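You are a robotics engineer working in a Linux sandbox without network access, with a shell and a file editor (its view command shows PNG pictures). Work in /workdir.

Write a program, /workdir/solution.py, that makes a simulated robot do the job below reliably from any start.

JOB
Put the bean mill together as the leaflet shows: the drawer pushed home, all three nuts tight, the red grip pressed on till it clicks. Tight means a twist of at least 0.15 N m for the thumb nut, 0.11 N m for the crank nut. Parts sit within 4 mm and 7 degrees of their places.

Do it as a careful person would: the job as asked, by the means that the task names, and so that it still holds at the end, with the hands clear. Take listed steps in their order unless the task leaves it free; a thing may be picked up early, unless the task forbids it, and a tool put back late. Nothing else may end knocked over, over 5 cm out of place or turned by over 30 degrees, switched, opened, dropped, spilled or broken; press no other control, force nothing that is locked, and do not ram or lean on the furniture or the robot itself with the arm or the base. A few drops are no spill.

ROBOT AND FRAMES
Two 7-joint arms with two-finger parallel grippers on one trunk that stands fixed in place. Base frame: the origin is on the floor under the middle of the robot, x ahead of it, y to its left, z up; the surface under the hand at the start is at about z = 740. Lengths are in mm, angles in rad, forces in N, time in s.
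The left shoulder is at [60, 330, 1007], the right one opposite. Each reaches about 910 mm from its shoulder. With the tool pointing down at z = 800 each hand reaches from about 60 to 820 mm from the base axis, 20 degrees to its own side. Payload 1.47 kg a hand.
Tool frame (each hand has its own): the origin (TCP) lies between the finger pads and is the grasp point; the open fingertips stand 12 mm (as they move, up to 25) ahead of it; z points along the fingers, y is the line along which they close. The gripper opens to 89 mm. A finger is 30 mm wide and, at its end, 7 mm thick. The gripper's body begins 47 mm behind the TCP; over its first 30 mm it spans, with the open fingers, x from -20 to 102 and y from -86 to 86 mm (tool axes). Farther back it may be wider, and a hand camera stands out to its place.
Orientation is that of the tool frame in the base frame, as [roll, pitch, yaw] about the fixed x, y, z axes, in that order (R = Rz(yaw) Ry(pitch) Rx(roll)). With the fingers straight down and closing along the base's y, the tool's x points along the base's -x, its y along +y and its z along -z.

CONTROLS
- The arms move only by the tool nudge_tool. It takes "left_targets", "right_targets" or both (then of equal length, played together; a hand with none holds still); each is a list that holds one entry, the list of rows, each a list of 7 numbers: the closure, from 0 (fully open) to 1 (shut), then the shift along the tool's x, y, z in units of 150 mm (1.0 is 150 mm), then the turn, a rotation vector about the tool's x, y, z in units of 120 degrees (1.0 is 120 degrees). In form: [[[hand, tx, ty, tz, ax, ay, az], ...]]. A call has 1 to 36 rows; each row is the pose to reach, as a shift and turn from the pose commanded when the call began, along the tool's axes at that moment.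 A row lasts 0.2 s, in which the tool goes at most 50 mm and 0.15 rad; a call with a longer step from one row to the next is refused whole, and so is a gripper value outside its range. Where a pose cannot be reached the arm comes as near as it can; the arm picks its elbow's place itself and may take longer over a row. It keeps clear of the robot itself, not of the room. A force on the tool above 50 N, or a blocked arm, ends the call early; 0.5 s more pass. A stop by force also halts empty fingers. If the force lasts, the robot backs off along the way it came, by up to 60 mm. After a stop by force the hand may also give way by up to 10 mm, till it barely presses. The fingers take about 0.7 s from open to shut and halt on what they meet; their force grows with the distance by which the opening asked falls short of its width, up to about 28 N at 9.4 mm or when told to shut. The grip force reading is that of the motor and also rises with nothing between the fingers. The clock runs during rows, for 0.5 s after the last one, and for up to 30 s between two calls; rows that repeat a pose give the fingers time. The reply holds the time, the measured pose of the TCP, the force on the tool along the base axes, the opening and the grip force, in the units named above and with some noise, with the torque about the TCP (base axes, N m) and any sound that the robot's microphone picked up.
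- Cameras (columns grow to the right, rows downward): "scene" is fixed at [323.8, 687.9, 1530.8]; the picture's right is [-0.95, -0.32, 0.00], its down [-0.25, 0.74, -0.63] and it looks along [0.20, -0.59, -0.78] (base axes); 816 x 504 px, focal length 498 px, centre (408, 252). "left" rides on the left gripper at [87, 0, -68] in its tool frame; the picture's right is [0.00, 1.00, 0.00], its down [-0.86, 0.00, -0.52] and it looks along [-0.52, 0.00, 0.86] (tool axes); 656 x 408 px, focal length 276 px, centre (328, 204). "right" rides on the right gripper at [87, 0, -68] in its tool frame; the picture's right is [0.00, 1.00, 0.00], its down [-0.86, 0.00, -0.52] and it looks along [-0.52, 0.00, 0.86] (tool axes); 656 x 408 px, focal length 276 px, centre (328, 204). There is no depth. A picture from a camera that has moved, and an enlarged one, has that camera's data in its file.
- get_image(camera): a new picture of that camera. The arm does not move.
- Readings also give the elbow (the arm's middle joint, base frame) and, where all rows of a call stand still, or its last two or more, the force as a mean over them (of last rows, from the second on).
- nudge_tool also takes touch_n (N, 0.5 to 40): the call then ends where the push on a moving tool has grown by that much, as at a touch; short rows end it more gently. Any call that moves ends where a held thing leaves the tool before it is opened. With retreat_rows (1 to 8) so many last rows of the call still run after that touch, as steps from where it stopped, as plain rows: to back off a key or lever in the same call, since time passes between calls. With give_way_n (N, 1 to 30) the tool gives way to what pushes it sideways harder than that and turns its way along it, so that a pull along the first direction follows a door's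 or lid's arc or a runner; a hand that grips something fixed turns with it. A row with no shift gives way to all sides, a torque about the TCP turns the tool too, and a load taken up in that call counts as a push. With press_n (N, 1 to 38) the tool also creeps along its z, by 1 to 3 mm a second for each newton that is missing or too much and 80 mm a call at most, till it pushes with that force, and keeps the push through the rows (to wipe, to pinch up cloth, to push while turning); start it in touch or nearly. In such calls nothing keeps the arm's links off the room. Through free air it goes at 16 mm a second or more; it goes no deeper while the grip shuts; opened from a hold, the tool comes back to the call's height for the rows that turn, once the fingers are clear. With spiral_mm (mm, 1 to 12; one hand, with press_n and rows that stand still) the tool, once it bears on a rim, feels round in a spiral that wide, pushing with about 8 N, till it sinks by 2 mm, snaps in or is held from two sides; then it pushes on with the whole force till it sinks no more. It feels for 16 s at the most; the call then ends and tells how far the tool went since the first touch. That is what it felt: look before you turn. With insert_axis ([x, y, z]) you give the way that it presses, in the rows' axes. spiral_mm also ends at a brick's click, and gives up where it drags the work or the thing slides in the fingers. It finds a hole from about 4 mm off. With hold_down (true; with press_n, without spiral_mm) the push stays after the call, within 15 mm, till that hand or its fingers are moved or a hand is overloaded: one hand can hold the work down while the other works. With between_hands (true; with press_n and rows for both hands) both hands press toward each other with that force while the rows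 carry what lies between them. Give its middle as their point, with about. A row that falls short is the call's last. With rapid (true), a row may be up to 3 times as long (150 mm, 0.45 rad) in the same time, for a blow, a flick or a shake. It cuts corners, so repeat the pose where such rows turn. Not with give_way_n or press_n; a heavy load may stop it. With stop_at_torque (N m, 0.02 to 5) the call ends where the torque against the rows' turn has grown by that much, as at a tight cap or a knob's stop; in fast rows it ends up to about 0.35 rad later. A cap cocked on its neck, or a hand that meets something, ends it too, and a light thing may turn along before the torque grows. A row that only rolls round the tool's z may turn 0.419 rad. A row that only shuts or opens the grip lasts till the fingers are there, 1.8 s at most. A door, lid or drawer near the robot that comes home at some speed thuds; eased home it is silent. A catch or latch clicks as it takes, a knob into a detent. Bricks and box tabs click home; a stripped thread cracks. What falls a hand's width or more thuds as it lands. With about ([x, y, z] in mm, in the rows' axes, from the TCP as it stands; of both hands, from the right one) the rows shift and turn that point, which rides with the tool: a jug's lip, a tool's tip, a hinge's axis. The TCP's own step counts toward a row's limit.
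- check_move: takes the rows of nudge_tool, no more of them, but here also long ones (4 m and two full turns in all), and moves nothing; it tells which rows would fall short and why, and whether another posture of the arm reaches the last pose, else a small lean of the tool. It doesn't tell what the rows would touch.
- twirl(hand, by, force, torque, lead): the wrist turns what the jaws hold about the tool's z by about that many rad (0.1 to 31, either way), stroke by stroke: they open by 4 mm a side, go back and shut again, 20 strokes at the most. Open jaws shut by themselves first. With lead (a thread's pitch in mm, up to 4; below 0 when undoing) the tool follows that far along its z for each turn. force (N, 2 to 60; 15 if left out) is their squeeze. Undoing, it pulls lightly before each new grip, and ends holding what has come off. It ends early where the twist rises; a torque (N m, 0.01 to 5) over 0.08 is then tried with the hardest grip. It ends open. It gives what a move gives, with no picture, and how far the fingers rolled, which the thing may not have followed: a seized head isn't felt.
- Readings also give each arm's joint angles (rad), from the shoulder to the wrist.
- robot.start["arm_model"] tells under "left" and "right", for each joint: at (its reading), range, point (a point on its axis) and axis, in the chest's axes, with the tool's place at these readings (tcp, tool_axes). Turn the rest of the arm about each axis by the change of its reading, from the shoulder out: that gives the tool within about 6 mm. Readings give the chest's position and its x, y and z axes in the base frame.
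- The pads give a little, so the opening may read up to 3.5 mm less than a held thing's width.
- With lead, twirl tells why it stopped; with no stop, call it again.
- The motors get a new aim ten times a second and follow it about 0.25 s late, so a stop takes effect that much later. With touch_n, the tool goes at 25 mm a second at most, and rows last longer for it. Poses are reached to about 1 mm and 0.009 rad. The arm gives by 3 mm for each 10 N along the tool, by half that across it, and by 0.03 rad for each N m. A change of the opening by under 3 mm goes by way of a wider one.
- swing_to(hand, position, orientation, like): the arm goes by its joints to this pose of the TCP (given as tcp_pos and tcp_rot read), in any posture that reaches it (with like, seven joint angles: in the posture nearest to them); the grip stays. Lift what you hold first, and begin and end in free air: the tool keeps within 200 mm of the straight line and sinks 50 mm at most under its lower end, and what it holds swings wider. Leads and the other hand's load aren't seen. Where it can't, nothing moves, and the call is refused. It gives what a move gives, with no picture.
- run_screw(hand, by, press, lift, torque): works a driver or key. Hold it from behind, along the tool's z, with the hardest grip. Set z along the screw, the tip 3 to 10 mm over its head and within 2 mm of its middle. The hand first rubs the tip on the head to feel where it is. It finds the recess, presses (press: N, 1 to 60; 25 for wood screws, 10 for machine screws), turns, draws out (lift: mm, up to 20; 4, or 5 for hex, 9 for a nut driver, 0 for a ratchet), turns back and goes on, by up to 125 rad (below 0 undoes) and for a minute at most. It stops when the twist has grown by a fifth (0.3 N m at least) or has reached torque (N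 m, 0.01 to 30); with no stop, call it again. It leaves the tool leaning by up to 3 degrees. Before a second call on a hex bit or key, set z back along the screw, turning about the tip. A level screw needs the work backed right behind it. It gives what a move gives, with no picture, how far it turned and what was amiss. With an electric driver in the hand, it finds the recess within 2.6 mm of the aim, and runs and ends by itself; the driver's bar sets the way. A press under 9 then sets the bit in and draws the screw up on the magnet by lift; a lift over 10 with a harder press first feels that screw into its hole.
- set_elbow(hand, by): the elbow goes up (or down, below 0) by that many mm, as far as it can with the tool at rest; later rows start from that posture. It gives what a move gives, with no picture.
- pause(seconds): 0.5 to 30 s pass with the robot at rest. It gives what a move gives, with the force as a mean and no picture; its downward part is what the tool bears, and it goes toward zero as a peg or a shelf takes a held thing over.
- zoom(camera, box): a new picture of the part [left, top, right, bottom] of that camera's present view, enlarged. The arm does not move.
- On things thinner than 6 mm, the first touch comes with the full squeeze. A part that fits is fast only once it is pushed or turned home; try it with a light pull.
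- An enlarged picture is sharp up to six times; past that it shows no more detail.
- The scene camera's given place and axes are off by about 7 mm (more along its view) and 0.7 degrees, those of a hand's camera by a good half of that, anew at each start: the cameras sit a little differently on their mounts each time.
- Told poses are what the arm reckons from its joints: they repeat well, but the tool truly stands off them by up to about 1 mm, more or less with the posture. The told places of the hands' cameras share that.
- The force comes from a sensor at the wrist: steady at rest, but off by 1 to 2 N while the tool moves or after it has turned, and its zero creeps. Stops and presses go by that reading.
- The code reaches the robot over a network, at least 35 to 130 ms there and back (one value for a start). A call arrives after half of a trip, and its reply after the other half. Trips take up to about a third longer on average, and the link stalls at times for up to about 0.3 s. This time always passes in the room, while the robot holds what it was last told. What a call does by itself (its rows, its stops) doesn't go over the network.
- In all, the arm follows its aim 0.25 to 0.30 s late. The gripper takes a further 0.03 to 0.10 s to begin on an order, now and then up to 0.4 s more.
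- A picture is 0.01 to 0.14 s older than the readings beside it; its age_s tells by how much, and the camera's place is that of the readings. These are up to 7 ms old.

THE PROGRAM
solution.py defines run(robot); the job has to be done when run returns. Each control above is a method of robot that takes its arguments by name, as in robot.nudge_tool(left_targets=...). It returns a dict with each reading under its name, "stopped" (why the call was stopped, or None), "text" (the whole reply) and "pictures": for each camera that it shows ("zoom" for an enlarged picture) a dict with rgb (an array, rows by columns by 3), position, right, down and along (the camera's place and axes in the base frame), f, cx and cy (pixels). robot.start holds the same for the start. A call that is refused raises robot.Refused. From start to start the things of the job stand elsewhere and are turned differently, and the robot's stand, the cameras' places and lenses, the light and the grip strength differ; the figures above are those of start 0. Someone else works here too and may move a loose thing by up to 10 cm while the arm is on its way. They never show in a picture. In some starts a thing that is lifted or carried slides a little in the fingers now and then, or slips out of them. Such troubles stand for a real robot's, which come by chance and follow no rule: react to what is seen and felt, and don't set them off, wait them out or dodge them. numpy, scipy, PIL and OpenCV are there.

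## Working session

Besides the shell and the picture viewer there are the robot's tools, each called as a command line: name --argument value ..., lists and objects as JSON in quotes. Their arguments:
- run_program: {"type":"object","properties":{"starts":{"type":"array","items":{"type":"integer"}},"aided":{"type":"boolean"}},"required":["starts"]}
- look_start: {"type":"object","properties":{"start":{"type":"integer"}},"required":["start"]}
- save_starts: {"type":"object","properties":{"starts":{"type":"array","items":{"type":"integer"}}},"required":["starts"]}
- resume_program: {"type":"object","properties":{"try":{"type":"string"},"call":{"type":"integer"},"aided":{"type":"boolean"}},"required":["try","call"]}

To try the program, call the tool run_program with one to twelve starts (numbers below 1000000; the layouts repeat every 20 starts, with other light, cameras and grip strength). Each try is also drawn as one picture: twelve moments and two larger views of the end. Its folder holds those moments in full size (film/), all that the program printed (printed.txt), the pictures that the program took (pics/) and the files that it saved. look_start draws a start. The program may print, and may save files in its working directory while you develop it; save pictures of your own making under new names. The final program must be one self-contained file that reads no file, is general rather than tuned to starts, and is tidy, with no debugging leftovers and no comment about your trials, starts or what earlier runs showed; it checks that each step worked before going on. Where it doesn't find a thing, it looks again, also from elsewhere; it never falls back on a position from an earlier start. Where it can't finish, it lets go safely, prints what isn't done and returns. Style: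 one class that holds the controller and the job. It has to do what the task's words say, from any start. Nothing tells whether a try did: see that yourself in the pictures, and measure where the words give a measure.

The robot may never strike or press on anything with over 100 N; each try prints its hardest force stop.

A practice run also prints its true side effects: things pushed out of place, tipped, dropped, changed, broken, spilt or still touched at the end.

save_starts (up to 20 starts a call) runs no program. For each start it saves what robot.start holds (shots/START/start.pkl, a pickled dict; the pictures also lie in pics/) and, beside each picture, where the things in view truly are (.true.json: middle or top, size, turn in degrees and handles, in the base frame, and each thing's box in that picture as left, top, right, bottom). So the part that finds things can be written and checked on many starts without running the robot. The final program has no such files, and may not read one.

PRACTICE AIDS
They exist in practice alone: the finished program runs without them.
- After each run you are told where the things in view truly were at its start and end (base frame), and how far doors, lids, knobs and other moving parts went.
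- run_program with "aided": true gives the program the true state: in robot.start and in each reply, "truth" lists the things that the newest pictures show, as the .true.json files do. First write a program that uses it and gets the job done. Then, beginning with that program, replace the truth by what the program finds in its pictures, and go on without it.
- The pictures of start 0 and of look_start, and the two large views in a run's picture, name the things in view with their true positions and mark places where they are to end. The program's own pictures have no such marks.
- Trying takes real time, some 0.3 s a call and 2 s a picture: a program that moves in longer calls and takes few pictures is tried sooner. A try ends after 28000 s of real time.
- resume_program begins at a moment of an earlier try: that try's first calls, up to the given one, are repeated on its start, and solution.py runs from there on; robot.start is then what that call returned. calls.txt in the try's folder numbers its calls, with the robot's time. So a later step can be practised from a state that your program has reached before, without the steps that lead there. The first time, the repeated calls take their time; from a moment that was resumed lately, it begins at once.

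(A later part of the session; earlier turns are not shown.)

```bash
cd /workdir && cat src/h_job.py src/z_run.py
```

```text
    # ------------------------------------------------------------------------------ the drawer

    def measure_stand(self, hand):
        """Measures the stand with the hand that is to work on it, since each arm errs in its own way."""
        stand = self.thing("stand")
        view = self.look(hand, points_of(stand))
        guesses = [stand.pose @ at(yaw=angle) for angle in np.linspace(-0.045, 0.045, 7)]
        if not self.refit(stand, [view], (3, 3, 0, 0, 0, 0.02), 8, guesses):
            raise RuntimeError("the stand is not where it was")
        return view

    def clear_drawer_way(self):
        """Sets aside the parts in front of the slot, and slides the stand off what must stay where it is."""
        stand, drawer = self.thing("stand"), self.thing("drawer")
        way = np.vstack([carry(at(0, y, 15), drawer.shape.cloud) for y in (-97, -60)])
        way = carry(stand.pose, np.vstack([way, surface(box(-48, 48, -138, -60, 30, 75), 5)]))
        fixed = cKDTree(self.cloud([thing for thing in self.things if thing.name not in ("leaflet", "block", "spindle")]))
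        own = points_of(stand)[::5]
        shifts = [np.zeros(3), *sorted(disc(LEEWAY, 4) + stand.home - stand.pose[:3, 3], key=length)]
        shift = max(shifts, key=lambda s: min(7, fixed.query(np.vstack([way, own]) + s, distance_upper_bound=8)[0].min()))
        taboo = np.vstack([way + shift, own + shift]) if shift.any() else way
        for part in self.standing([stand] if shift.any() else [stand, drawer]):
            if part.name in SEATS and part.name != "spindle" and cKDTree(taboo).query(points_of(part))[0].min() < 7:
                self.set_aside(part, part.pose[:2, 3], taboo)
        if length(shift) > 5 and not self.slide(stand, [nudged(stand.pose, shift)]):
            raise RuntimeError("no hand can slide the stand")

    def drawer_at(self, out, height=0.0):
        return self.thing("stand").pose @ SEATS["drawer"].pose @ at(0, -out, height)

    def put_in_drawer(self):
        hand, _ = self.fetch("drawer", [SEATS["drawer"].pose @ at(y=-90)], 80)
        drawer = self.held[hand]
        self.travel(hand, self.drawer_at(90, 60) @ inverse(drawer.grasp))
        self.measure_stand(hand)
        self.look_at_load(hand)
        if self.carry_to(hand, [self.drawer_at(90, 55), self.drawer_at(90, 9)], 5, touch_n=5):
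            raise RuntimeError("something lies in front of the slot")
        for height in (1.5, 1.5, 0, 3):
            self.look_at_load(hand)
            self.hover(hand, self.drawer_at(89, height))
            self.carry_to(hand, [self.drawer_at(42, height)], 3, touch_n=4)
            if length(drawer.pose[:2, 3] - self.drawer_at(42)[:2, 3]) < 12:
                break
            self.carry_to(hand, [self.drawer_at(89, height)], 5)
        else:
            raise RuntimeError("the drawer does not go into its slot")
        self.shift(hand, (0, 0, -4), 1, touch_n=3)
        self.let_go(hand, 45)
        drawer.fitted = True

    def push_drawer_home(self):
        """Pushes the knob with the edges of the fingers."""
        drawer = self.thing("drawer")
        ways = [at(0, -78, 11, yaw) @ DOWN @ turn(y=tilt) @ at(z=-fingertip(6))
                for yaw in (-PI / 2, PI / 2) for tilt in (0,)]
        cost, hand, pose = self.easiest(HANDS, [drawer.pose @ way for way in ways], 6, self.cloud([drawer]))
        if cost == np.inf:
            raise RuntimeError("no hand can reach the drawer's knob")
        way, out = inverse(drawer.pose) @ pose, length(drawer.pose[:2, 3] - self.drawer_at(0)[:2, 3])
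        self.make_room_for(hand)
        self.asked[hand] = 6
        self.travel(hand, self.drawer_at(out + 9, 45) @ way)
        if self.follow(hand, [self.drawer_at(out + 9) @ way], 5, touch_n=6)["stopped"]:
            raise RuntimeError("the fingers met something in front of the drawer")
        self.follow(hand, [self.drawer_at(8) @ way], 4, touch_n=5)
        self.follow(hand, [self.drawer_at(-6) @ way], 1, touch_n=4)
        self.follow(hand, [self.drawer_at(12) @ way, self.drawer_at(12, 150) @ way, self.drawer_at(40, 170) @ way])
        self.open_to(hand, FULLY_OPEN)
        drawer.pose = self.drawer_at(0)
        views = [self.measure_stand(hand), self.look(hand, carry(drawer.pose, [(0, -50, 20)]), 40)]
        self.refit(drawer, views, (1, 1, 0, 0, 0, 0.005), 1, [self.drawer_at(out) for out in range(45)])
        if length(drawer.pose[:2, 3] - self.drawer_at(0)[:2, 3]) > 3:
            raise RuntimeError("the drawer is not home")

    # -------------------------------------------------------------------------------- stacking

    def on_course(self, name, goal, height):
        """The pose of a part on its way down to a pose on the stand, at a height above that."""
        pose = raised(self.thing("stand").pose @ goal, height)
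        if name == "grip":
            pose[:2, 3] = carry(self.thing("crank").pose, (CRANK_ARM, 0, 20))[:2]
        elif height >= SEATS[name].on_spindle:
            spindle = self.thing("spindle")
            pose[:2, 3] = carry(spindle.pose, (0, 0, min(pose[2, 3] - spindle.pose[2, 3], spindle.shape.height)))[:2]
            if SHAPES[name].symmetry == spindle.shape.symmetry:
                pose = pose @ at(yaw=wrapped(yaw_of(spindle.pose) - yaw_of(pose), spindle.shape.symmetry))
        return pose

    def measure_spindle(self, views):
        spindle = self.thing("spindle")
        braced = any(thing.name == "bridge" and thing.fitted for thing in self.things)
        leans = [turn(*tip / spindle.shape.height) for tip in disc(1.3 if braced else 9, 1.3)]
        if not self.refit(spindle, views, (0.5, 0.5, 0.5, 0.02, 0.02, 0.05), 1,
                          [upright(spindle.pose) @ lean for lean in leans], 0.15):
            raise RuntimeError("the spindle is not seen")
        self.refit(spindle, views, (0.3, 0.3, 0.3, 0.005, 0.005, 0.1), 0.6,
                   [spindle.pose @ at(yaw=angle) for angle in np.linspace(-PI / 4, PI / 4, 19)])

    def aim(self, hand, goal):
        """Carries the held part over its place, and measures that place from two sides and then the part."""
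        part, stand = self.held[hand], self.thing("stand")
        entry = SEATS[part.name].entry

        def mouth():
            return carry(self.on_course(part.name, goal, entry), surface(box(-22, 22, -22, 22, -30, 0), 50))

        def open_view(pose):
            eye = self.camera_at(hand, pose).camera[:3, 3]
            target = carry(self.on_course(part.name, goal, entry), disc(10, 3))
            return in_sight(target, eye, [body(part.shape, pose @ part.grasp)]).mean() + 2 * (self.slack(hand, [pose])[0] > 0)

        top = self.on_course(part.name, goal, entry + 22) @ inverse(part.grasp)
        back, side = unit(top[:3, 0] * (-1, -1, 0)), top[:3, 1]
        offsets = ((70, 0), (60, 40), (60, -40), (0, 60), (0, -60), (-50, 0))
        self.travel(hand, max(self.cleared(hand, [nudged(top, a * back + b * side) for a, b in offsets]), key=open_view))
        self.measure_stand(hand)
        views = [self.look(hand, mouth(), 4)]
        self.travel(hand, self.on_course(part.name, goal, entry + 22) @ inverse(part.grasp))
        views.append(self.look(hand, mouth(), 4))
        if part.name == "grip":
            self.measure_crank(views)
        elif entry > SEATS[part.name].on_spindle:
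            self.measure_spindle(views)
        else:
            self.refit(stand, views, (1, 1, 0.5, 0, 0, 0.003))
        self.look_at_load(hand)

    def lower(self, hand, goal):
        """Lowers the held part by touch. Where it catches, it is lifted a little and tried a little off."""
        part = self.held[hand]
        way = SEATS[part.name]
        start, end, drift = way.entry + 3.5, way.drop or -4, np.zeros(3)

        def height():
            return part.pose[2, 3] - self.on_course(part.name, goal, 0)[2, 3]

        feelers = [feeler for feeler in FEELERS if way.lever or not feeler[2]]
        for _ in range(len(feelers)):
            ahead, aside, twist = feelers[0]
            tool = self.tool(hand)
            shift = drift + unit(tool[:3, 0] * (1, 1, 0)) * ahead + tool[:3, 1] * aside
            spin = (0, 0, twist and twist / way.lever)
            levels = [start]
            while levels[-1] > end:
                wary = min(abs(levels[-1] - level) for level in (way.entry, way.on_spindle, 0)) < 5
                levels.append(max(end, levels[-1] - (1.2 if wary else 3)))
            course = [nudged(self.on_course(part.name, goal, level), shift, spin) for level in levels]
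            self.hover(hand, course[0])
            free = self.force(hand)
            self.carry_to(hand, course[1:], 4, touch_n=4)
            if height() < way.drop + 3:
                return
            push = (self.force(hand) - free) * (1, 1, 0)
            self.shift(hand, (0, 0, 5), 3)
            if self.look_at_load(hand):
                drift = np.zeros(3)
            elif length(push) > 1.8:
                drift = drift + 0.9 * unit(push)
            else:
                feelers.pop(0)
            start = max(height(), way.drop + 3)
        raise RuntimeError(f"the {part.name} does not go down to its place")

    def check_seated(self, hand, part, pose, tolerance=3.5):
        """Sees that a part sits no higher than it should."""
        part.pose = pose
        view = self.look(hand, points_of(part), 12)
        seen = self.refit(part, [view], (0.4, 0.4, 2, 0, 0, 0.03), 0.6, [raised(pose, z) for z in range(-2, 30)], 0.15)
        return seen and part.pose[2, 3] - pose[2, 3] < tolerance

    def stack(self, name, side=0.0):
        """Puts a part on the mill from above."""
        way, symmetry = SEATS[name], SHAPES[name].symmetry or PI / 12
        pose = at(yaw=side) @ way.pose
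        if way.on_spindle < 0:
            pose = pose @ at(yaw=yaw_of(self.thing("spindle").pose) - yaw_of(self.thing("stand").pose))
        goals = [pose @ at(0, 0, way.drop, angle) for angle in np.arange(0, 2 * PI - 0.01, symmetry)]
        hand, goal = self.fetch(name, goals, way.entry - way.drop + 35)
        part, goal = self.held[hand], raised(goal, -way.drop)
        self.aim(hand, goal)
        self.lower(hand, goal)
        if name == "grip":
            self.press_grip(hand)
        seated = self.on_course(name, goal, 0)
        self.let_go(hand, way.entry - way.drop + 25)
        part.fitted = self.check_seated(hand, part, seated)
        if not part.fitted:
            raise RuntimeError(f"the {name} does not sit in its place")
        if name == "bridge":
            spindle = self.thing("spindle")
            spindle.pose = upright(spindle.pose)

    # -------------------------------------------------------------------------------- the nuts

    def nut_at(self, pose):
        return min((thing for thing in self.things if thing.fitted and thing.name.endswith("nut")),
                   key=lambda nut: length(nut.pose[:3, 3] - pose[:3, 3]))

    def twirl_grasp(self, nut, hands):
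        return self.easiest(hands, upright(nut.pose) @ grasps(HOLDS[nut.name], 0), HOLDS[nut.name].opening, self.cloud([nut]))

    def screw(self, name, side, angle, torque, hands=HANDS):
        """Turns a nut by an angle, or till it takes a torque; gives the hand, and whether the nut is down and tight."""
        stand, start = self.thing("stand"), at(yaw=side) @ SEATS[name].pose
        nut = self.nut_at(stand.pose @ start)
        cost, hand, pose = self.twirl_grasp(nut, hands)
        if cost == np.inf:
            raise RuntimeError(f"no hand can turn the {name}")
        grasp = inverse(upright(nut.pose)) @ pose
        if len(hands) > 1:
            self.make_room_for(hand)
        self.asked[hand] = HOLDS[name].opening
        self.travel(hand, raised(pose, 45))
        self.measure_stand(hand)
        self.refit(nut, [self.look(hand, points_of(nut))], (2, 2, 0, 0, 0, 0), 3)
        goal = upright(nut.pose) @ grasp
        if self.follow(hand, [raised(goal, 20), goal], 5, touch_n=6)["stopped"]:
            raise RuntimeError(f"the fingers met something on the way to the {name}")
        self.settle(hand, goal, (0, 0, 20))
        tight, turned = False, 0.0
        while angle - turned > 0.5 and not tight:
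            reply = self.call("twirl", hand=hand, by=min(angle - turned, 30), lead=1, torque=torque)
            self.asked[hand] = self.width(hand)
            turned += max(reply["fingers rolled"], 0.5)
            tight = "torque" in (reply["stopped"] or "")
        sunk = np.clip((stand.pose @ start)[2, 3] - nut.pose[2, 3] + turned / (2 * PI), 0, THREAD)
        self.shift(hand, (0, 0, 45), 15)
        self.unwind(hand)
        self.measure_stand(hand)
        self.check_seated(hand, nut, raised(stand.pose @ start, -sunk))
        if nut.pose[2, 3] > (stand.pose @ start)[2, 3] - THREAD + 3.5:
            raise RuntimeError(f"the {name} has not gone down its thread")
        return hand, tight

    def unwind(self, hand):
        """Rolls the wrist back from the end of its range."""
        roll, arm = self.state[f"{hand}_joint angles"][6], self.arms[hand]
        back = (np.clip(roll, -1.5, 1.5) - roll) * np.sign(arm.axes[6] @ arm.tool[:3, 2])
        self.play(hand, [self.tool(hand) @ at(yaw=back * k / 6) for k in range(1, 7)])

    def run_down_thumb_nut(self, side):
        """Stops just short of the bridge, which would tip if one nut alone bore on it."""
        start = self.thing("stand").pose @ at(yaw=side) @ SEATS["thumb nut"].pose
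        sunk = start[2, 3] - self.nut_at(start).pose[2, 3]
        self.screw("thumb nut", side, 2 * PI * (THREAD - 0.5 - (sunk if sunk > 2.5 else 0)), THUMB_NUT_TORQUE)

    def tighten_thumb_nut(self, side):
        if not self.screw("thumb nut", side, 60, THUMB_NUT_TORQUE)[1]:
            raise RuntimeError("the thumb nut does not come tight")

    def measure_crank(self, views, step=None):
        crank = self.thing("crank")
        turns = np.arange(0, 2 * PI, step) if step else np.linspace(-0.06, 0.06, 7)
        if not self.refit(crank, views, (1, 1, 0.5, 0, 0, 0.03), 2, [crank.pose @ at(yaw=angle) for angle in turns], 0.15):
            raise RuntimeError("the crank is not seen")

    def tighten_crank_nut(self):
        """The crank turns with its nut, so the other hand's shut fingers stand in its way."""
        stand, crank = self.thing("stand"), self.thing("crank")
        nut = self.nut_at(stand.pose @ SEATS["crank nut"].pose)
        cloud = np.vstack([self.cloud(), carry(stand.pose @ at(z=188), SWEEP)])
        stops = [stand.pose @ at(yaw=side) @ at(70, 0, 178, yaw) @ DOWN @ turn(y=tilt) @ at(z=-20)
                 for side in np.arange(12) * PI / 6 for lean in (0.9, 1.2) for slant in (-0.6, 0, 0.6)
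                 for yaw, tilt in ((slant, lean), (slant + PI, -lean))]
        options = []
        for hand, helper in (HANDS, HANDS[::-1]):
            away = unit(self.arms[helper].points[0] - self.arms[hand].points[0])
            cost, _, stop = self.easiest([helper], [stop for stop in stops if stop[:3, 2] @ away < -0.45], 4, cloud)
            options.append((cost + self.twirl_grasp(nut, [hand])[0], hand, helper, stop))
        cost, hand, helper, stop = min(options, key=lambda option: option[0])
        if cost == np.inf:
            raise RuntimeError("the crank can't be held while its nut is turned")
        self.make_room_for(helper)
        self.asked[helper] = 4
        self.travel(helper, stop)
        _, tight = self.screw("crank nut", 0, 70, CRANK_NUT_TORQUE, [hand])
        self.make_room_for(helper)
        self.follow(helper, [self.tool(helper) @ at(z=-30), raised(self.tool(helper) @ at(z=-30), 70)], 15)
        if not tight:
            raise RuntimeError("the crank nut does not come tight")
        self.make_room_for(hand)
        self.asked[hand] = FULLY_OPEN
        self.travel(hand, raised(self.twirl_grasp(nut, [hand])[2], 60))
        crank.pose = upright(crank.pose)
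        self.measure_crank([self.look(hand, carry(crank.pose, arc(90, 10)))], 0.015)

    # -------------------------------------------------------------------------------- the grip

    def press_grip(self, hand):
        """Turns the crank by its grip till it lies along the bridge, and presses the grip on."""
        stand, crank, grip = self.thing("stand"), self.thing("crank"), self.held[hand]
        swing = wrapped(yaw_of(stand.pose) - yaw_of(crank.pose))
        pins = [carry(crank.pose @ at(yaw=angle), (CRANK_ARM, 0, 0)) for angle in np.linspace(0, swing, 2 + int(abs(swing) * 14))]
        self.carry_to(hand, [nudged(grip.pose, pin - pins[0] + (0, 0, 1)) for pin in pins])
        crank.pose = crank.pose @ at(yaw=swing)
        for force in (10, 16, 22, 28):
            self.play(hand, [self.tool(hand)] * 10, press_n=force)
            if "click" in self.sounds:
                break
        self.play(hand, [self.tool(hand)] * 10, press_n=1)
        fast = self.shift(hand, (0, 0, 5), 0.5, touch_n=3)["stopped"]
        self.shift(hand, (0, 0, -8), 1, touch_n=5)
        if not fast and "click" not in self.sounds:
            raise RuntimeError("the grip does not click on")

    def put_on_grip(self):
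        self.sounds = ""
        self.stack("grip", yaw_of(self.thing("crank").pose) - yaw_of(self.thing("stand").pose))

    # --------------------------------------------------------------------------------- the job

    def steps(self):
        stacked = ("bush", "ring burr", "spindle", "cone burr", "auger", "hopper", "bridge")
        return [
            ("unfold the arms", self.unfold),
            ("find the parts", self.take_stock),
            ("clear the drawer's way", self.clear_drawer_way),
            ("put in the drawer", self.put_in_drawer),
            ("push the drawer home", self.push_drawer_home),
            *((f"put on the {name}", self.stack, name) for name in stacked),
            ("put on the first thumb nut", self.stack, "thumb nut", PI),
            ("put on the second thumb nut", self.stack, "thumb nut", 0),
            ("run the first thumb nut down", self.run_down_thumb_nut, PI),
            ("tighten the second thumb nut", self.tighten_thumb_nut, 0),
            ("tighten the first thumb nut", self.tighten_thumb_nut, PI),
            ("put on the crank", self.stack, "crank"),
            ("put on the crank nut", self.stack, "crank nut"),
            ("tighten the crank nut", self.tighten_crank_nut),
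            ("press on the grip", self.put_on_grip),
        ]

    def free_hands(self):
        for hand in sorted(HANDS, key=lambda side: -self.tool(side)[2, 3]):
            if not self.held[hand] and self.asked[hand] == 0:
                self.open_to(hand, min(self.width(hand) + 10, FULLY_OPEN), 2)
            if self.tool(hand)[2, 3] < self.table + 300:
                self.follow(hand, self.cleared(hand, [raised(self.tool(hand), 10)], 8), 10)

    def recover(self):
        """Gets the hands free after a mishap, and sees what has changed where it happened."""
        hand = max(HANDS, key=lambda side: length(self.tool(side)[:3, 3] - self.rest_pose(side)[:3, 3]))
        place = self.tool(hand)[:2, 3]
        self.free_hands()
        if not self.held[hand]:
            self.look_around(place)

    def persist(self, action, *arguments):
        """Tries a step several times; tells whether it worked."""
        for attempt in range(5):
            try:
                if attempt:
                    self.recover()
                action(*arguments)
                return True
            except RuntimeError as trouble:
                self.report(f"Trouble: {trouble}.")
        return False

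    def report(self, text):
        print(text)

    def withdraw(self):
        self.free_hands()
        for hand in HANDS:
            load = self.held[hand]
            if load:
                self.set_aside(load, load.pose[:2, 3])
        for hand in HANDS:
            self.make_room_for(hand)

    def assemble(self):
        steps = self.steps()
        while steps and self.persist(*steps[0][1:]):
            steps.pop(0)
        self.persist(self.withdraw)
        self.report("Not done: " + "; ".join(step[0] for step in steps) if steps else "The bean mill is assembled.")


def run(robot):
    BeanMill(robot).assemble()
```

```bash
cd /workdir && cat dev/devtail.py dev/dry.py dev/ed.py dev/lib.py resume.sh dev/lg.sh dev/sf.py; ls runs; ls runs/018_start63 | head -50; df -h /workdir | tail -1
```

```text
# ---------------- development only
import pickle,time,zlib,base64,traceback
np.set_printoptions(suppress=True,linewidth=200,precision=2)
def show(p): return f"{p[:3,3].round(1)} yaw {np.degrees(yaw_of(p)):.1f} lean {np.degrees(lean_of(p)):.1f}"
NAMES={'mill stand':('stand',(0,10)),'meal drawer':('drawer',(0,9.5)),'bearing bush':('bush',(0,0)),'mill spindle':('spindle',(0,0)),'cone burr':('cone burr',(0,0)),'ring burr':('ring burr',(0,0)),'feed auger':('auger',(0,0)),'bean hopper':('hopper',(0,0)),'bearing bridge':('bridge',(0,0)),'mill crank':('crank',(-37,0)),'thumb nut':('thumb nut',(0,0)),'crank nut':('crank nut',(0,0)),'crank grip':('grip',(0,0)),'spindle block':('block',(-24,0))}
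def true_pose(t):
    n,o=NAMES[t['name']];return n,at(*t['centre'][:2],t['foot_top_z'][0],np.radians(t['yaw']))@at(*o)
LEAF=SHAPES['leaflet']
def things_from_truth(truth):
    T=[SimpleNamespace(name=a,shape=SHAPES[a],pose=p,fitted=False) for a,p in [true_pose(t) for t in truth if t['name'] in NAMES]]
    return T+[SimpleNamespace(name='leaflet',shape=LEAF,pose=at(*t['centre'][:2],740,np.radians(t['yaw'])),fitted=False) for t in truth if t['name']=='mill leaflet']
LOG=[];D=SimpleNamespace(n=0,pics=0,views=[],fits=[])
def log(*a):
    s=' '.join(str(x) for x in a)
    with open('log.txt','a') as f: f.write(s+'\n')
def rel(a,b):
    d,r=difference(a,b);return f"{d.round(1)} {np.degrees(r).round(1)}"
class Dev(BeanMill):
    k=0
    def call(self,control,**a):
        try: return super().call(control,**a)
        except RuntimeError as e:
            if 'refused' in str(e): log('  REFUSED',str(e)[:300])
            raise
        finally: self.note(control,a,self.state)
    def note(self,control,a,r):
        D.n+=1
        extra=[l for l in r['text'].split('\n') if not l.startswith(('left','right','chest','time_s','stopped','picture','truth')) and l.strip()]
        if control in('zoom','get_image'):
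            D.pics+=1
            if any('sound' in l or 'hear' in l for l in extra): log('  PIC',extra)
            return
        h=a.get('hand') or ('left' if 'left_targets' in a else 'right')
        opts=' '.join(f'{k}={v:.3g}' for k,v in a.items() if 'targets' not in k and k not in('hand','like','position','orientation','insert_axis'))
        f=sys._getframe(2)
        while f.f_code.co_name in('play','follow','shift','carry_to','call'): f=f.f_back
        log(f"  #{D.n} t{r.get('time_s',0):.0f} {f.f_code.co_name} {h[0]} {self.tool(h)[:3,3].round(1)} w{self.width(h)} F{self.force(h).round(1)}"+(f" T{np.round(self.state[h+'_wrist_torque'],2)}" if control=='twirl' else '')+(f" J{np.round(self.state[h+'_joint angles'],1)} e{self.state[h+'_elbow'][2]:.0f}" if f.f_code.co_name in('travel','unwind') else ''),opts,(r['stopped'] or '').replace('the force on the tool changed by as much as was asked','TOUCH').split('; the commanded')[0],' | '.join(extra)[:300])
    def look(self,hand,*a,**k):
        v=super().look(hand,*a,**k);v.number=D.pics;D.last=v
        D.views.append(dict(call=D.n,held=self.held[hand] and (self.held[hand].name,self.held[hand].grasp),t=self.state['time_s'],number=D.pics,hand=hand,tool=self.tool(hand),width=self.width(hand),correction=self.correction[hand],things=[(t.name,t.pose) for t in self.things],truth=self.state.get('truth'),step=self.k))
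        return v
    def refit(self,thing,views,*a,**k):
        before=thing.pose;ok=super().refit(thing,views,*a,**k);self.tell(thing,views,before,ok);return ok
    def look_at_load(self,hand):
        part=self.held[hand];before=part.pose;slid=super().look_at_load(hand);self.tell(part,[D.last],before,'SLID' if slid else 'same');return slid
    def tell(self,thing,views,before,ok):
        T=[t for t in self.state.get('truth') or [] if t['name'] in NAMES and NAMES[t['name']][0]==thing.name];err=''
        if T:
            t=min(T,key=lambda t:length(t['centre']-thing.pose[:3,3]));q=true_pose(t)[1]
            mid=carry(thing.pose,(*-np.array(NAMES[t['name']][1]),thing.shape.height/2))
            err=f" ERR {(mid-t['centre']).round(1)} yaw {np.degrees(wrapped(yaw_of(thing.pose)-yaw_of(q),thing.shape.symmetry or 1e-9)):.0f} truetilt {t['tilt']}"
        log(f" fit {thing.name} in {sys._getframe(2).f_code.co_name} pics {[v.number for v in views]} {'ok' if ok is True else ok or 'FAILED'} {agreement(thing.shape,thing.pose,views):.2f} moved {rel(before,thing.pose)} -> {show(thing.pose)}"+err)
        D.fits.append(dict(name=thing.name,pics=[v.number for v in views],pose=thing.pose,before=before,ok=ok,held=bool(self.holder(thing)),where=sys._getframe(2).f_code.co_name))
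    def add(self,name,pose): log(' found',name,show(pose));return super().add(name,pose)
    def take_hold(self,part,plan): log(f' plan {part.name} {plan.hand} cost {plan.cost:.1f} tilt {np.arcsin(plan.grasp[2,0]):.2f}');super().take_hold(part,plan)
    def report(self,text): log('!!',text);print(f"t{self.state['time_s']:.0f} k{self.k}",text[:90])
    def steps(self): return super().steps()[self.k:globals().get('STOP')]
    def persist(self,action,*a):
        if self.k>1: self.save()
        log('=== STEP',self.k,action.__name__,*a,f'real {time.time()-T0:.0f}');ok=super().persist(action,*a);self.k+=1;return ok
    def save(self):
        d={k:v for k,v in self.__dict__.items() if k!='robot'}
        d['state']={k:v for k,v in self.state.items() if k!='pictures'};d['sounds']=''
        for v in self.lenses.values(): v.channels=v.free=None;v.fields={}
        for t in self.things: t.shape=None
        pickle.dump(d,open(f'state{D.n}.pkl','wb'))
        for t in self.things: t.shape=SHAPES[t.name]
        log('SAVED',D.n)
    @classmethod
    def begin(cls,robot):
        if 'RESUME' in globals():
            m=cls.__new__(cls);m.__dict__=pickle.loads(zlib.decompress(base64.b64decode(RESUME)));m.robot=robot;m.state.update(robot.start);D.n=RESUME_N
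            for t in m.things: t.shape=SHAPES[t.name]
            return m
        return cls(robot)
import sys;T0=time.time()
def main(m): m.assemble()
def run(robot):
    m=Dev.begin(robot)
    try: main(m)
    except Exception:
        log(traceback.format_exc());print(traceback.format_exc()[-600:])
    pickle.dump((D.views,D.fits,robot.start.get('truth')),open('log.pkl','wb'))
from lib import *
import traceback,lib
lib.in_fingers=lambda f,g,*a:(1,g)
class Dry(BeanMill):
    notes=None
    def call(self,control,**a):
        r=dict(stopped=None,text='click')
        if control=='swing_to': h=a['hand'];r[h+'_tcp_pos']=a['position'];r[h+'_tcp_rot']=a['orientation']
        if control=='twirl':
            r['fingers rolled']=a['by'];r['stopped']='torque' if a['by']>=30 and 'tighten' in self.now else None
            g=cKDTree(self.cloud([t for t in self.things if t.fitted or t.name=='stand'])).query(SWEEP+self.tool(a['hand'])[:3,3]-(0,0,25))[0].min()
            if g<25: self.notes.append(f'SWEEP{g:.0f}')
        if control=='nudge_tool':
            h='left' if 'left_targets' in a else 'right';rows=np.array(a[h+'_targets'][0]);T=self.tool(h)
            P=[T@at(*w[1:4]*150)@turn(*w[4:]*np.radians(120)) for w in rows]
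            for p,q in zip([T]+P,P):
                d,s=difference(p,q);assert length(d)<=50 and (length(s)<=.15 or length(np.cross(s,p[:3,2]))<1e-3),(d,s)
            assert 1<=len(rows)<=36
            r[h+'_tcp_pos']=P[-1][:3,3];r[h+'_tcp_rot']=Rotation.from_matrix(P[-1][:3,:3]).as_euler('xyz')
            w=FULLY_OPEN*(1-rows[-1,0]);r[h+'_gripper_width']=w if w>0 else self.w
            J,sl=postures(self.arms[h],P);r[h+'_joint angles']=J[-1];self.t+=.2*len(rows)+.6
            if self.now!='unfold the arms':
                if sl.min()<-.12: self.notes.append(f'\n [{self.now[-10:]} {h[0]} {sys._getframe(3).f_code.co_name}<{sys._getframe(4).f_code.co_name} slack{sl.min():.2f} n{(sl<-.12).sum()} k{sl.argmin()}/{len(P)} {P[sl.argmin()][:3,3].round()} z{P[sl.argmin()][:2,2].round(1)} {J[sl.argmin()].round(1)}]')
                c=self.cloud([t for t in self.things if t.name==self.target]);g=min(hand_gap(p,r[h+'_gripper_width'],c) for p in P[::2]+P[-1:])
                if g<3 and 'touch_n' not in a and len(rows)>2 and sys._getframe(4).f_code.co_name!='let_go': self.notes.append(f'[{self.now[-10:]} gap{g:.0f}]')
        self.state.update(r);self.sounds+=r['text']
        for hand,load in self.held.items():
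            if load: load.pose=self.tool(hand)@load.grasp
        return r
    def take_hold(self,p,plan):
        h,g=plan.hand,plan.grasp;self.w=plan.hold.width
        self.target=p.name;self.notes.append(f'{p.name[:2]+p.name[-1]}:{h[0]}'+(f'{np.arcsin(g[2,0]):.2f}' if g[2,2]>-.99 else ''));super().take_hold(p,plan)
    def set_aside(self,p,*a): q=p.pose;r=super().set_aside(p,*a);self.notes.append(f'ASIDE{length(p.pose[:2,3]-q[:2,3]):.0f}');return r
    def look(self,*a): return None
    def refit(self,*a,**k): return True
    def look_at_load(self,h): return False
    def calibrate(self,h): return True
    def recognise(self,v):
        for n,p in self.layout:
            if n in self.missing(): self.add(n,p)
        S=self.thing('stand').pose
        if 'leaflet' in self.missing(): self.add('leaflet',at(S[0,3]+270,S[1,3],740,-PI/2))
    def persist(self,action,*a):
        self.now=[s[0] for s in self.steps() if s[1:]==(action,*a)][0] if action!=self.withdraw else 'withdraw'
        try: action(*a)
        except RuntimeError as e: self.notes.append(f'<<FAIL {e}>>');return False
        return True
    def report(self,t): pass
if __name__=='__main__':
  L=pickle.load(open('layouts.pkl','rb'))
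  for s in eval(sys.argv[1]):
    r=SimpleNamespace(start=pickle.load(open(f'../shots/{s}/start.pkl','rb')));m=Dry(r);m.layout=L[s];m.notes=[];m.t=0;m.target='';t0=time.time()
    try: m.assemble()
    except Exception: m.notes.append(traceback.format_exc()[-700:])
    N=[n for k,n in enumerate(m.notes) if not k or n!=m.notes[k-1]]
    print(s,f'{m.t:.0f}s cpu{time.time()-t0:.0f}',' '.join(N),flush=True)
def sub(p,a,b):
    p='/workdir/'+p;s=open(p).read();assert s.count(a)==1,(p,a,s.count(a));open(p,'w').write(s.replace(a,b))
def between(p,a,b,new):
    p='/workdir/'+p;s=open(p).read();i=s.index(a);j=s.index(b,i) if b else len(s);open(p,'w').write(s[:i]+new+s[j:])
import glob,sys,pickle,time,json
sys.path.insert(0,'/workdir/dev')
for _f in sorted(glob.glob('/workdir/src/[a-y]_*.py')):
    pass
exec(compile(''.join(open(f).read() for f in sorted(glob.glob('/workdir/src/[a-y]_*.py'))),'/workdir/solution.py','exec'))
from mont import mont
np.set_printoptions(suppress=True,linewidth=200,precision=2)
def corr(x): return at(*x[:3])@turn(*x[3:6])
def rgb_of(v):
    M=np.array([[1/3,1,.5],[1/3,-1,.5],[1/3,0,-1]])
    return np.clip(np.exp(v.channels@np.linalg.inv(M))-12,0,255)
def draw(v,things,others=(),crop=None,gam=.6):
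    im=(255*(rgb_of(v)[...,::-1]/255.)**gam).astype(np.uint8).copy();P=[]
    for form,pose in things:
        for _,(p,t) in sighted(form,pose,[v]): P.append(project(v,carry(pose,p)))
    P=np.vstack(P) if P else np.zeros((0,2))
    if crop and len(P):
        c=(P.min(0)+P.max(0))/2;s=crop/((P.max(0)-P.min(0)).max()*1.2+10)
        A=np.array([[s,0,crop/2-s*c[0]],[0,s,crop/2-s*c[1]]]);im=cv2.warpAffine(im,A,(crop,crop),flags=cv2.INTER_CUBIC);P=P*s+A[:,2]
    elif crop: im=cv2.resize(im,(crop,crop*408//656))
    for u,w in P: cv2.circle(im,(int(u*16),int(w*16)),14,(255,0,255),-1,cv2.LINE_AA,4)
    return im[::-1,::-1].copy()
def show(p): return f"{p[:3,3].round(2)} yaw {np.degrees(yaw_of(p)):.1f} lean {np.degrees(lean_of(p)):.1f}"
NAMES={'mill stand':('stand',(0,10)),'meal drawer':('drawer',(0,9.5)),'bearing bush':('bush',(0,0)),'mill spindle':('spindle',(0,0)),'cone burr':('cone burr',(0,0)),'ring burr':('ring burr',(0,0)),'feed auger':('auger',(0,0)),'bean hopper':('hopper',(0,0)),'bearing bridge':('bridge',(0,0)),'mill crank':('crank',(-37,0)),'thumb nut':('thumb nut',(0,0)),'crank nut':('crank nut',(0,0)),'crank grip':('grip',(0,0)),'spindle block':('block',(-24,0))}
def true_pose(t):
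    n,o=NAMES[t['name']];return n,at(*t['centre'][:2],t['foot_top_z'][0],np.radians(t['yaw']))@at(*o)
def load_pic(run,n):
    f=glob.glob(f'{run}/pics/{n:03d}_*.png')[0];p=json.load(open(f[:-4]+'.json'));p['rgb']=cv2.imread(f)[...,::-1];return p
def load_log(run):
    log,truth=pickle.load(open(run+'/log.pkl','rb'))
    F=[f for f in sorted(glob.glob(run+'/pics/*.png')) if '/000_' not in f]
    assert len(F)==len(log),(len(F),len(log))
    for e,f in zip(log,F): e['n']=int(f.split('/')[-1][:3])
    return log,truth
exec(open('/workdir/dev/devtail.py').read().split('LOG=[]')[0])
def load_run(run):
    views,fits,truth=pickle.load(open(run+'/log.pkl','rb'))[:3]
    F=[f for f in sorted(glob.glob(run+'/pics/*.png'),key=lambda f:int(f.split('/')[-1].split('_')[0])) if '/000_' not in f]
    F=F[len(F)-len(views):]
    def view(e):
        f=F[e['number']-1];p=json.load(open(f[:-4]+'.json'));p['rgb']=cv2.imread(f)[...,::-1]
        assert length(np.array(p['position'])-carry(e['tool'],(87,0,-68)))<25
        v=make_view(p,e['correction']);v.tool=e['tool'];v.hand=e['hand'];v.number=e['number']
        v.covers=[body(finger_shape(e['width']),e['tool'])]+[body(SHAPES[n],q) for n,q in e['things'] if n in SHAPES];return v
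    return {e['number']:e for e in views},view,fits,truth
#!/bin/bash
# resume.sh run call devfile...
cd /workdir
python3 - "$1" "$2" > /tmp/resume.py <<'E'
import sys,zlib,base64
print('RESUME=',repr(base64.b64encode(zlib.compress(open(f'runs/{sys.argv[1]}/state{sys.argv[2]}.pkl','rb').read())).decode()));print('RESUME_N=',sys.argv[2])
E
shift 2; ./build.sh /tmp/resume.py "$@"
#!/bin/bash
# lg.sh run from to : log lines between two patterns
awk "/$2/,/$3/" /workdir/runs/$1/log.txt | grep -v -e ' settle ' -e genexpr -e SAVED | sed -e 's/  */ /g' -e 's/stopped in row \([0-9]*\) ([a-z]* hand):/r\1/' -e 's/truetilt/tt/' -e 's/touch_n/tn/' -e 's/\[ /[/g' -e 's/ \]/]/g' | cut -c1-${4:-210}
# sf.py run:pic[:c] ... draw the (last) fit made on these pictures
exec(open('/workdir/dev/lib.py').read())
ims=[];R={}
for a in sys.argv[1:]:
    run,n,*o=a.split(':');n=int(n)
    run=glob.glob(f'/workdir/runs/{run.split("_")[0]}_start{run.split("_")[1]}')[0]
    if run not in R: R[run]=load_run(run)
    V,view,fits,truth=R[run];v=view(V[n]);F=[f for f in fits if n in f['pics']]
    im=draw(v,[(SHAPES[f['name']],f['pose']) for f in F[-1:]] if 'n' not in o else [])
    cv2.putText(im,a,(5,20),0,.6,(0,0,255),2);ims.append(im)
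c=3 if len(ims)>4 else 2
while len(ims)%c: ims.append(ims[0]*0)
im=np.vstack([np.hstack(ims[i:i+c]) for i in range(0,len(ims),c)])
if c==3: im=cv2.resize(im,None,fx=.78,fy=.78,interpolation=cv2.INTER_AREA)
cv2.imwrite('/tmp/a.png',im)
002_start1
003_start1
004_start1
005_start1
006_start1
007_start1
008_start1
009_start1
009_start2
010_start12
011_start12
012_start12
013_start12
014_start12
015_start20
015_start22
015_start24
015_start25
015_start26
015_start27
015_start28
015_start29
015_start34
015_start36
015_start38
015_start39
016_start6
017_start40
017_start46
017_start52
017_start58
018_start60
018_start61
018_start62
018_start63
018_start64
018_start65
018_start66
018_start67
018_start68
018_start69
018_start70
018_start71
calls.txt
film
film.png
log.pkl
log.txt
pics
printed.txt
solution.py
state118.pkl
state140.pkl
state162.pkl
state183.pkl
state266.pkl
state285.pkl
state305.pkl
state323.pkl
state335.pkl
state349.pkl
state360.pkl
state379.pkl
state39.pkl
state399.pkl
state416.pkl
state433.pkl
state53.pkl
state71.pkl
state79.pkl
state98.pkl
/dev/vda        252G  2.7G   79G   4% /
```

View /workdir/start0/pics/000_scene.png

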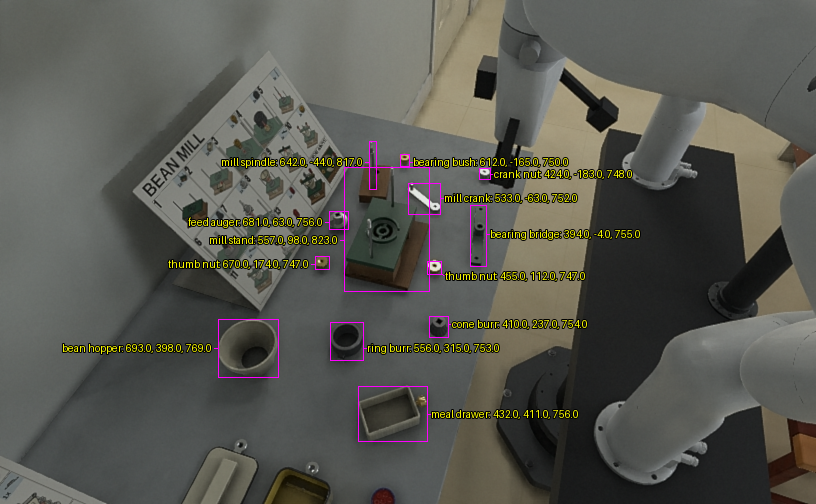

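```bash
cd /workdir && for r in runs/018_*; do echo "== $r"; cut -c1-150 $r/printed.txt | head -14; done
```

```text
== runs/018_start60
t192 k6 Trouble: the ring burr is turned otherwise than it seemed.
t312 k6 Trouble: the ring burr does not go down to its place.
t412 k6 Trouble: the ring burr does not go down to its place.
t513 k6 Trouble: the ring burr does not go down to its place.
t607 k6 Trouble: the ring burr does not go down to its place.
t624 k8 Not done: put on the ring burr; put on the spindle; put on the cone burr; put on the auger
== runs/018_start61
t100 k2 Trouble: the fingers did not close on the crank nut.
t1172 k22 The bean mill is assembled.
== runs/018_start62
t129 k3 Trouble: the drawer slipped out of the fingers.
t203 k3 Trouble: the drawer does not go into its slot.
t207 k3 Trouble: the stand is not where it was.
t210 k3 Trouble: the stand is not where it was.
t213 k3 Trouble: the stand is not where it was.
t237 k5 Not done: put in the drawer; push the drawer home; put on the bush; put on the ring burr; 
== runs/018_start63
t417 k10 Trouble: the hopper does not go down to its place.
t1149 k20 Trouble: the right hand did not get where it was sent.
t1152 k20 Trouble: the right hand did not get where it was sent.
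t1154 k20 Trouble: the right hand did not get where it was sent.
t1156 k20 Trouble: the right hand did not get where it was sent.
t1159 k20 Trouble: the right hand did not get where it was sent.
t1176 k22 Not done: press on the grip
== runs/018_start64
t255 k8 Trouble: the fingers did not close on the cone burr.
t462 k13 Trouble: the thumb nut slipped out of the fingers.
t908 k15 Trouble: the thumb nut does not come tight.
t1161 k15 Trouble: the thumb nut does not come tight.
t1411 k15 Trouble: the thumb nut does not come tight.
t1660 k15 Trouble: the thumb nut does not come tight.
t1912 k15 Trouble: the thumb nut does not come tight.
t1918 k17 Not done: tighten the second thumb nut; tighten the first thumb nut; put on the crank; put
== runs/018_start65
t209 k6 Trouble: the ring burr is turned otherwise than it seemed.
t1291 k22 The bean mill is assembled.
== runs/018_start66
t198 k5 Trouble: the bush is not seen in the fingers.
ok_at_load(hand)
    ~~~~~~~~~~~~~~~~~^^^^^^
  File "solution.py", line 1668, in look_at_load
    part=self.held[hand];before=part.pose;slid=super().look_at_load(hand);self.tell(part,[D.last],before,'SLID' if slid else 'same');return slid
                                               ~~~~~~~~~~~~~~~~~~~~^^^^^^
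  File "solution.py", line 1164, in look_at_load
    view, before = self.look(hand, points_of(part), 12), part.pose @ part.seeming
                                                                     ^^^^^^^^^^^^
AttributeError: 'types.SimpleNamespace' object has no attribute 'seeming'

== runs/018_start67
t175 k6 Trouble: the ring burr is turned otherwise than it seemed.
t269 k8 Trouble: the cone burr slipped out of the fingers.
t544 k12 Trouble: the thumb nut slipped out of the fingers.
t572 k12 Trouble: the thumb nut is not where it was.
t598 k12 Trouble: the thumb nut is not where it was.
t624 k12 Trouble: the thumb nut is not where it was.
t650 k12 Trouble: the thumb nut is not where it was.
t656 k14 Not done: put on the first thumb nut; put on the second thumb nut; run the first thumb nut
== runs/018_start68
t457 k8 Trouble: no cone burr is to be found.
t540 k8 Trouble: no cone burr is to be found.
t624 k8 Trouble: no cone burr is to be found.
t708 k8 Trouble: no cone burr is to be found.
t791 k8 Trouble: no cone burr is to be found.
t797 k10 Not done: put on the cone burr; put on the auger; put on the hopper; put on the bridge; pu
== runs/018_start69
t90 k3 Trouble: the drawer is not where it was.
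t469 k10 Trouble: the hopper does not go down to its place.
t607 k11 Trouble: the bridge does not sit in its place.
t686 k11 Trouble: no bridge is to be found.
t772 k11 Trouble: no bridge is to be found.
t856 k11 Trouble: no bridge is to be found.
t937 k11 Trouble: no bridge is to be found.
t945 k13 Not done: put on the bridge; put on the first thumb nut; put on the second thumb nut; run 
== runs/018_start70
t105 k3 Trouble: something lies in front of the slot.
t111 k3 Trouble: something lies in front of the slot.
t118 k3 Trouble: something lies in front of the slot.
t124 k3 Trouble: something lies in front of the slot.
t130 k3 Trouble: something lies in front of the slot.
t148 k5 Not done: put in the drawer; push the drawer home; put on the bush; put on the ring burr; 
== runs/018_start71
t95 k2 Trouble: the bridge is not where it was.
t1220 k22 The bean mill is assembled.
```

```bash
cd /workdir && grep -h -e 'ring burr' runs/018_start{60,65,67}/log.txt | grep -v -e look_at_load -e 'Not done' | sed -e 's/  */ /g' | cut -c1-220 | head -40; dev/lg.sh 018_start60 'STEP 6' 'does not go down' 200 | grep look_at_load | head -5
```

```text
 found ring burr [554.2 314.9 740. ] yaw -153.4 lean 0.0
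=== STEP 6 stack ring burr real 435
 plan ring burr left cost 1.4 tilt -0.00
 fit ring burr in take_hold pics [40] ok 0.62 moved [0.5 0.9 0. ] [ 0. 0. -24.8] -> [554.7 315.8 740. ] yaw -178.2 lean 0.0 ERR [-0.3 -0.2 0. ] yaw -1 truetilt 0
!! Trouble: the ring burr is turned otherwise than it seemed.
 fit ring burr in <genexpr> pics [41, 42, 43] ok 0.46 moved [-0.2 -0.3 0. ] [0. 0. 2.1] -> [554.5 315.4 740. ] yaw -176.1 lean 0.0 ERR [-0.5 -0.6 0. ] yaw 1 truetilt 0
 plan ring burr left cost 1.3 tilt -0.00
 fit ring burr in take_hold pics [44] ok 0.61 moved [0.3 0.3 0. ] [ 0. 0. -0.9] -> [554.8 315.7 740. ] yaw -177.0 lean 0.0 ERR [-0.2 -0.3 0. ] yaw 0 truetilt 0
 fit ring burr in pick_up pics [45] ok 0.55 moved [0.4 0.4 0. ] [-0. -0. 0.1] -> [555.1 316.2 740. ] yaw -176.9 lean 0.0 ERR [ 0.1 0.2 -0. ] yaw 0 truetilt 0
 fit ring burr in aim pics [49] SLID 0.48 moved [-0.9 0.8 -2.4] [0.5 0.3 0. ] -> [566.4 98.2 829.7] yaw 93.2 lean 0.7 ERR [-0.6 -1. -0.3] yaw -4 truetilt 0
 fit ring burr in lower pics [50] SLID 0.51 moved [ 0.4 -0.3 0.7] [1.1 0.9 0. ] -> [566.3 98.2 813.7] yaw 93.3 lean 1.6 ERR [-0.5 -1.2 -0.3] yaw -4 truetilt 1
 fit ring burr in lower pics [51] SLID 0.49 moved [ 0.1 -1. 0.2] [-1.7 -1.1 0. ] -> [565.4 96.7 813.3] yaw 92.8 lean 2.1 ERR [-0.9 -0.8 -0.7] yaw -4 truetilt 2
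 fit ring burr in lower pics [52] SLID 0.49 moved [ 0.4 -0.6 -0.2] [-2.6 -1.8 0. ] -> [566.3 98. 813.4] yaw 92.8 lean 3.3 ERR [-1.2 -1.4 -0.6] yaw -5 truetilt 3
 fit ring burr in lower pics [53] SLID 0.47 moved [ 0.2 0.4 -2.9] [-0.4 -0.3 0. ] -> [566.7 98.7 810.5] yaw 92.9 lean 0.8 ERR [-0.5 -1.2 -0.5] yaw -7 truetilt 1
 fit ring burr in lower pics [54] same 0.47 moved [ 0.1 0. -0. ] [0. 0. 0.] -> [565.9 98.1 814.4] yaw 93.4 lean 0.1 ERR [-0.1 -0.9 -0.6] yaw -8 truetilt 0
 fit ring burr in lower pics [55] same 0.48 moved [-0.2 0.1 0.1] [ 0. -0. 0.] -> [566.3 97.5 814.9] yaw 92.9 lean 0.1 ERR [-0.7 -1.5 -0.1] yaw -7 truetilt 0
 fit ring burr in lower pics [56] same 0.48 moved [ 0.1 -0.1 -0.1] [0. 0. 0.] -> [567. 97. 814.7] yaw 92.9 lean 0.5 ERR [ 0.1 -1.1 -0.3] yaw -7 truetilt 1
 fit ring burr in lower pics [57] same 0.45 moved [ 0. 0. -0.] [0. 0. 0.] -> [565.5 99.4 815. ] yaw 93.4 lean 0.4 ERR [-0.6 -0.6 -0. ] yaw -8 truetilt 0
 fit ring burr in lower pics [58] same 0.46 moved [-0.1 -0.1 -0. ] [0. 0. 0.] -> [566.2 98.1 814.3] yaw 94.9 lean 0.2 ERR [ 0.3 -0.9 -0.7] yaw -7 truetilt 0
 fit ring burr in lower pics [59] same 0.47 moved [0.1 0.1 0. ] [ 0. 0. -0.] -> [565.8 97.7 814.4] yaw 90.9 lean 0.2 ERR [-0.2 -1.2 -0.6] yaw -7 truetilt 0
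 fit ring burr in lower pics [60] same 0.45 moved [-0. 0.3 0.2] [0. 0. 0.] -> [564.2 97.7 814.3] yaw 93.4 lean 0.2 ERR [ 0.3 -1.3 -0.7] yaw -8 truetilt 0
 fit ring burr in lower pics [61] same 0.47 moved [-0. -0. -0.] [0. 0. 0.] -> [567.7 98.8 814.9] yaw 92.8 lean 0.3 ERR [-0.3 -1.2 -0.1] yaw -7 truetilt 0
 fit ring burr in lower pics [62] same 0.44 moved [-0.1 -0.2 -0.1] [0. 0. 0.] -> [567.9 95.5 814.4] yaw 92.9 lean 0.3 ERR [-0.2 -1.5 -0.6] yaw -7 truetilt 1
 fit ring burr in lower pics [63] same 0.45 moved [-0. -0.1 -0.1] [0. 0. 0.] -> [564.9 100. 815. ] yaw 93.4 lean 0.5 ERR [-0.1 -1.1 0. ] yaw -8 truetilt 1
!! Trouble: the ring burr does not go down to its place.
 fit ring burr in aim pics [67] same 0.44 moved [-0. -0.1 -0.1] [ 0. 0. -0.] -> [566.8 98.1 832.6] yaw 92.7 lean 0.3 ERR [-0.3 -0.9 -0.4] yaw -7 truetilt 0
 fit ring burr in lower pics [68] SLID 0.46 moved [0.1 0.6 0.4] [0.8 0.5 0. ] -> [565.9 98.4 814.6] yaw 93.2 lean 1.2 ERR [-0. -0.8 -0.4] yaw -7 truetilt 1
 fit ring burr in lower pics [69] same 0.46 moved [-0.1 -0.2 -0.1] [0. 0. 0.] -> [566.3 97.6 814.8] yaw 92.8 lean 0.2 ERR [ 0.4 -1.4 -0.2] yaw -7 truetilt 0
 fit ring burr in lower pics [70] same 0.49 moved [-0. -0.1 -0. ] [-0. 0. -0.] -> [566.4 97.7 814.8] yaw 93.3 lean 0.2 ERR [-0.5 -1.3 -0.2] yaw -7 truetilt 0
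 fit ring burr in lower pics [71] same 0.49 moved [-0.1 0.1 0.1] [ 0. 0. -0.] -> [567.2 97.6 814.6] yaw 93.3 lean 0.2 ERR [ 0.2 -0.3 -0.4] yaw -7 truetilt 0
 fit ring burr in lower pics [72] same 0.49 moved [ 0.2 0.1 -0. ] [ 0. 0. -0.] -> [566.5 98.7 814.6] yaw 93.3 lean 0.1 ERR [-0.5 -1.3 -0.4] yaw -7 truetilt 0
 fit ring burr in lower pics [73] same 0.47 moved [-0. -0.1 -0. ] [ 0. 0. -0.] -> [566.6 98. 814.7] yaw 94.8 lean 0.2 ERR [-0.4 -1. -0.3] yaw -7 truetilt 0
 fit ring burr in lower pics [74] same 0.48 moved [ 0.1 -0. -0. ] [-0. 0. -0.] -> [566.9 97.4 814.8] yaw 90.8 lean 0.4 ERR [-0.2 -1.6 -0.2] yaw -7 truetilt 0
 fit ring burr in lower pics [75] same 0.45 moved [ 0. -0. -0.] [ 0. 0. -0.] -> [565.1 97.8 814.5] yaw 92.9 lean 0.2 ERR [ 0.1 -1.2 -0.5] yaw -7 truetilt 0
 fit ring burr in lower pics [76] same 0.47 moved [-0.1 0. 0.1] [ 0. -0. 0.] -> [567. 98. 814.5] yaw 92.9 lean 0.3 ERR [ 0. -0.9 -0.5] yaw -7 truetilt 0
 fit ring burr in lower pics [77] same 0.46 moved [-0. -0. 0.] [0. 0. 0.] -> [567.8 96.1 814.5] yaw 92.9 lean 0.3 ERR [-0.2 -0.8 -0.5] yaw -7 truetilt 0
 fit ring burr in lower pics [78] same 0.47 moved [-0.1 0. 0.1] [-0. 0. 0.] -> [565.9 99.9 814.5] yaw 93.0 lean 0.3 ERR [-0.1 -1.2 -0.5] yaw -7 truetilt 0
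 fit ring burr in lower pics [79] same 0.47 moved [ 0.5 0.1 -0.2] [-0. 0. -0.] -> [566.9 98.2 814.7] yaw 97.0 lean 0.2 ERR [-0.1 -0.8 -0.3] yaw -7 truetilt 0
 fit ring burr in lower pics [80] same 0.48 moved [-0.3 0.1 0.2] [ 0. 0. -0.] -> [565.9 98.3 814.2] yaw 89.0 lean 0.2 ERR [-0.1 -0.7 -0.8] yaw -7 truetilt 0
 fit ring burr in lower pics [81] same 0.43 moved [-0.1 -0.5 -0.3] [-0. 0. -0.] -> [568. 94.9 814.7] yaw 92.8 lean 0.3 ERR [-0.1 -1. -0.3] yaw -7 truetilt 0
```

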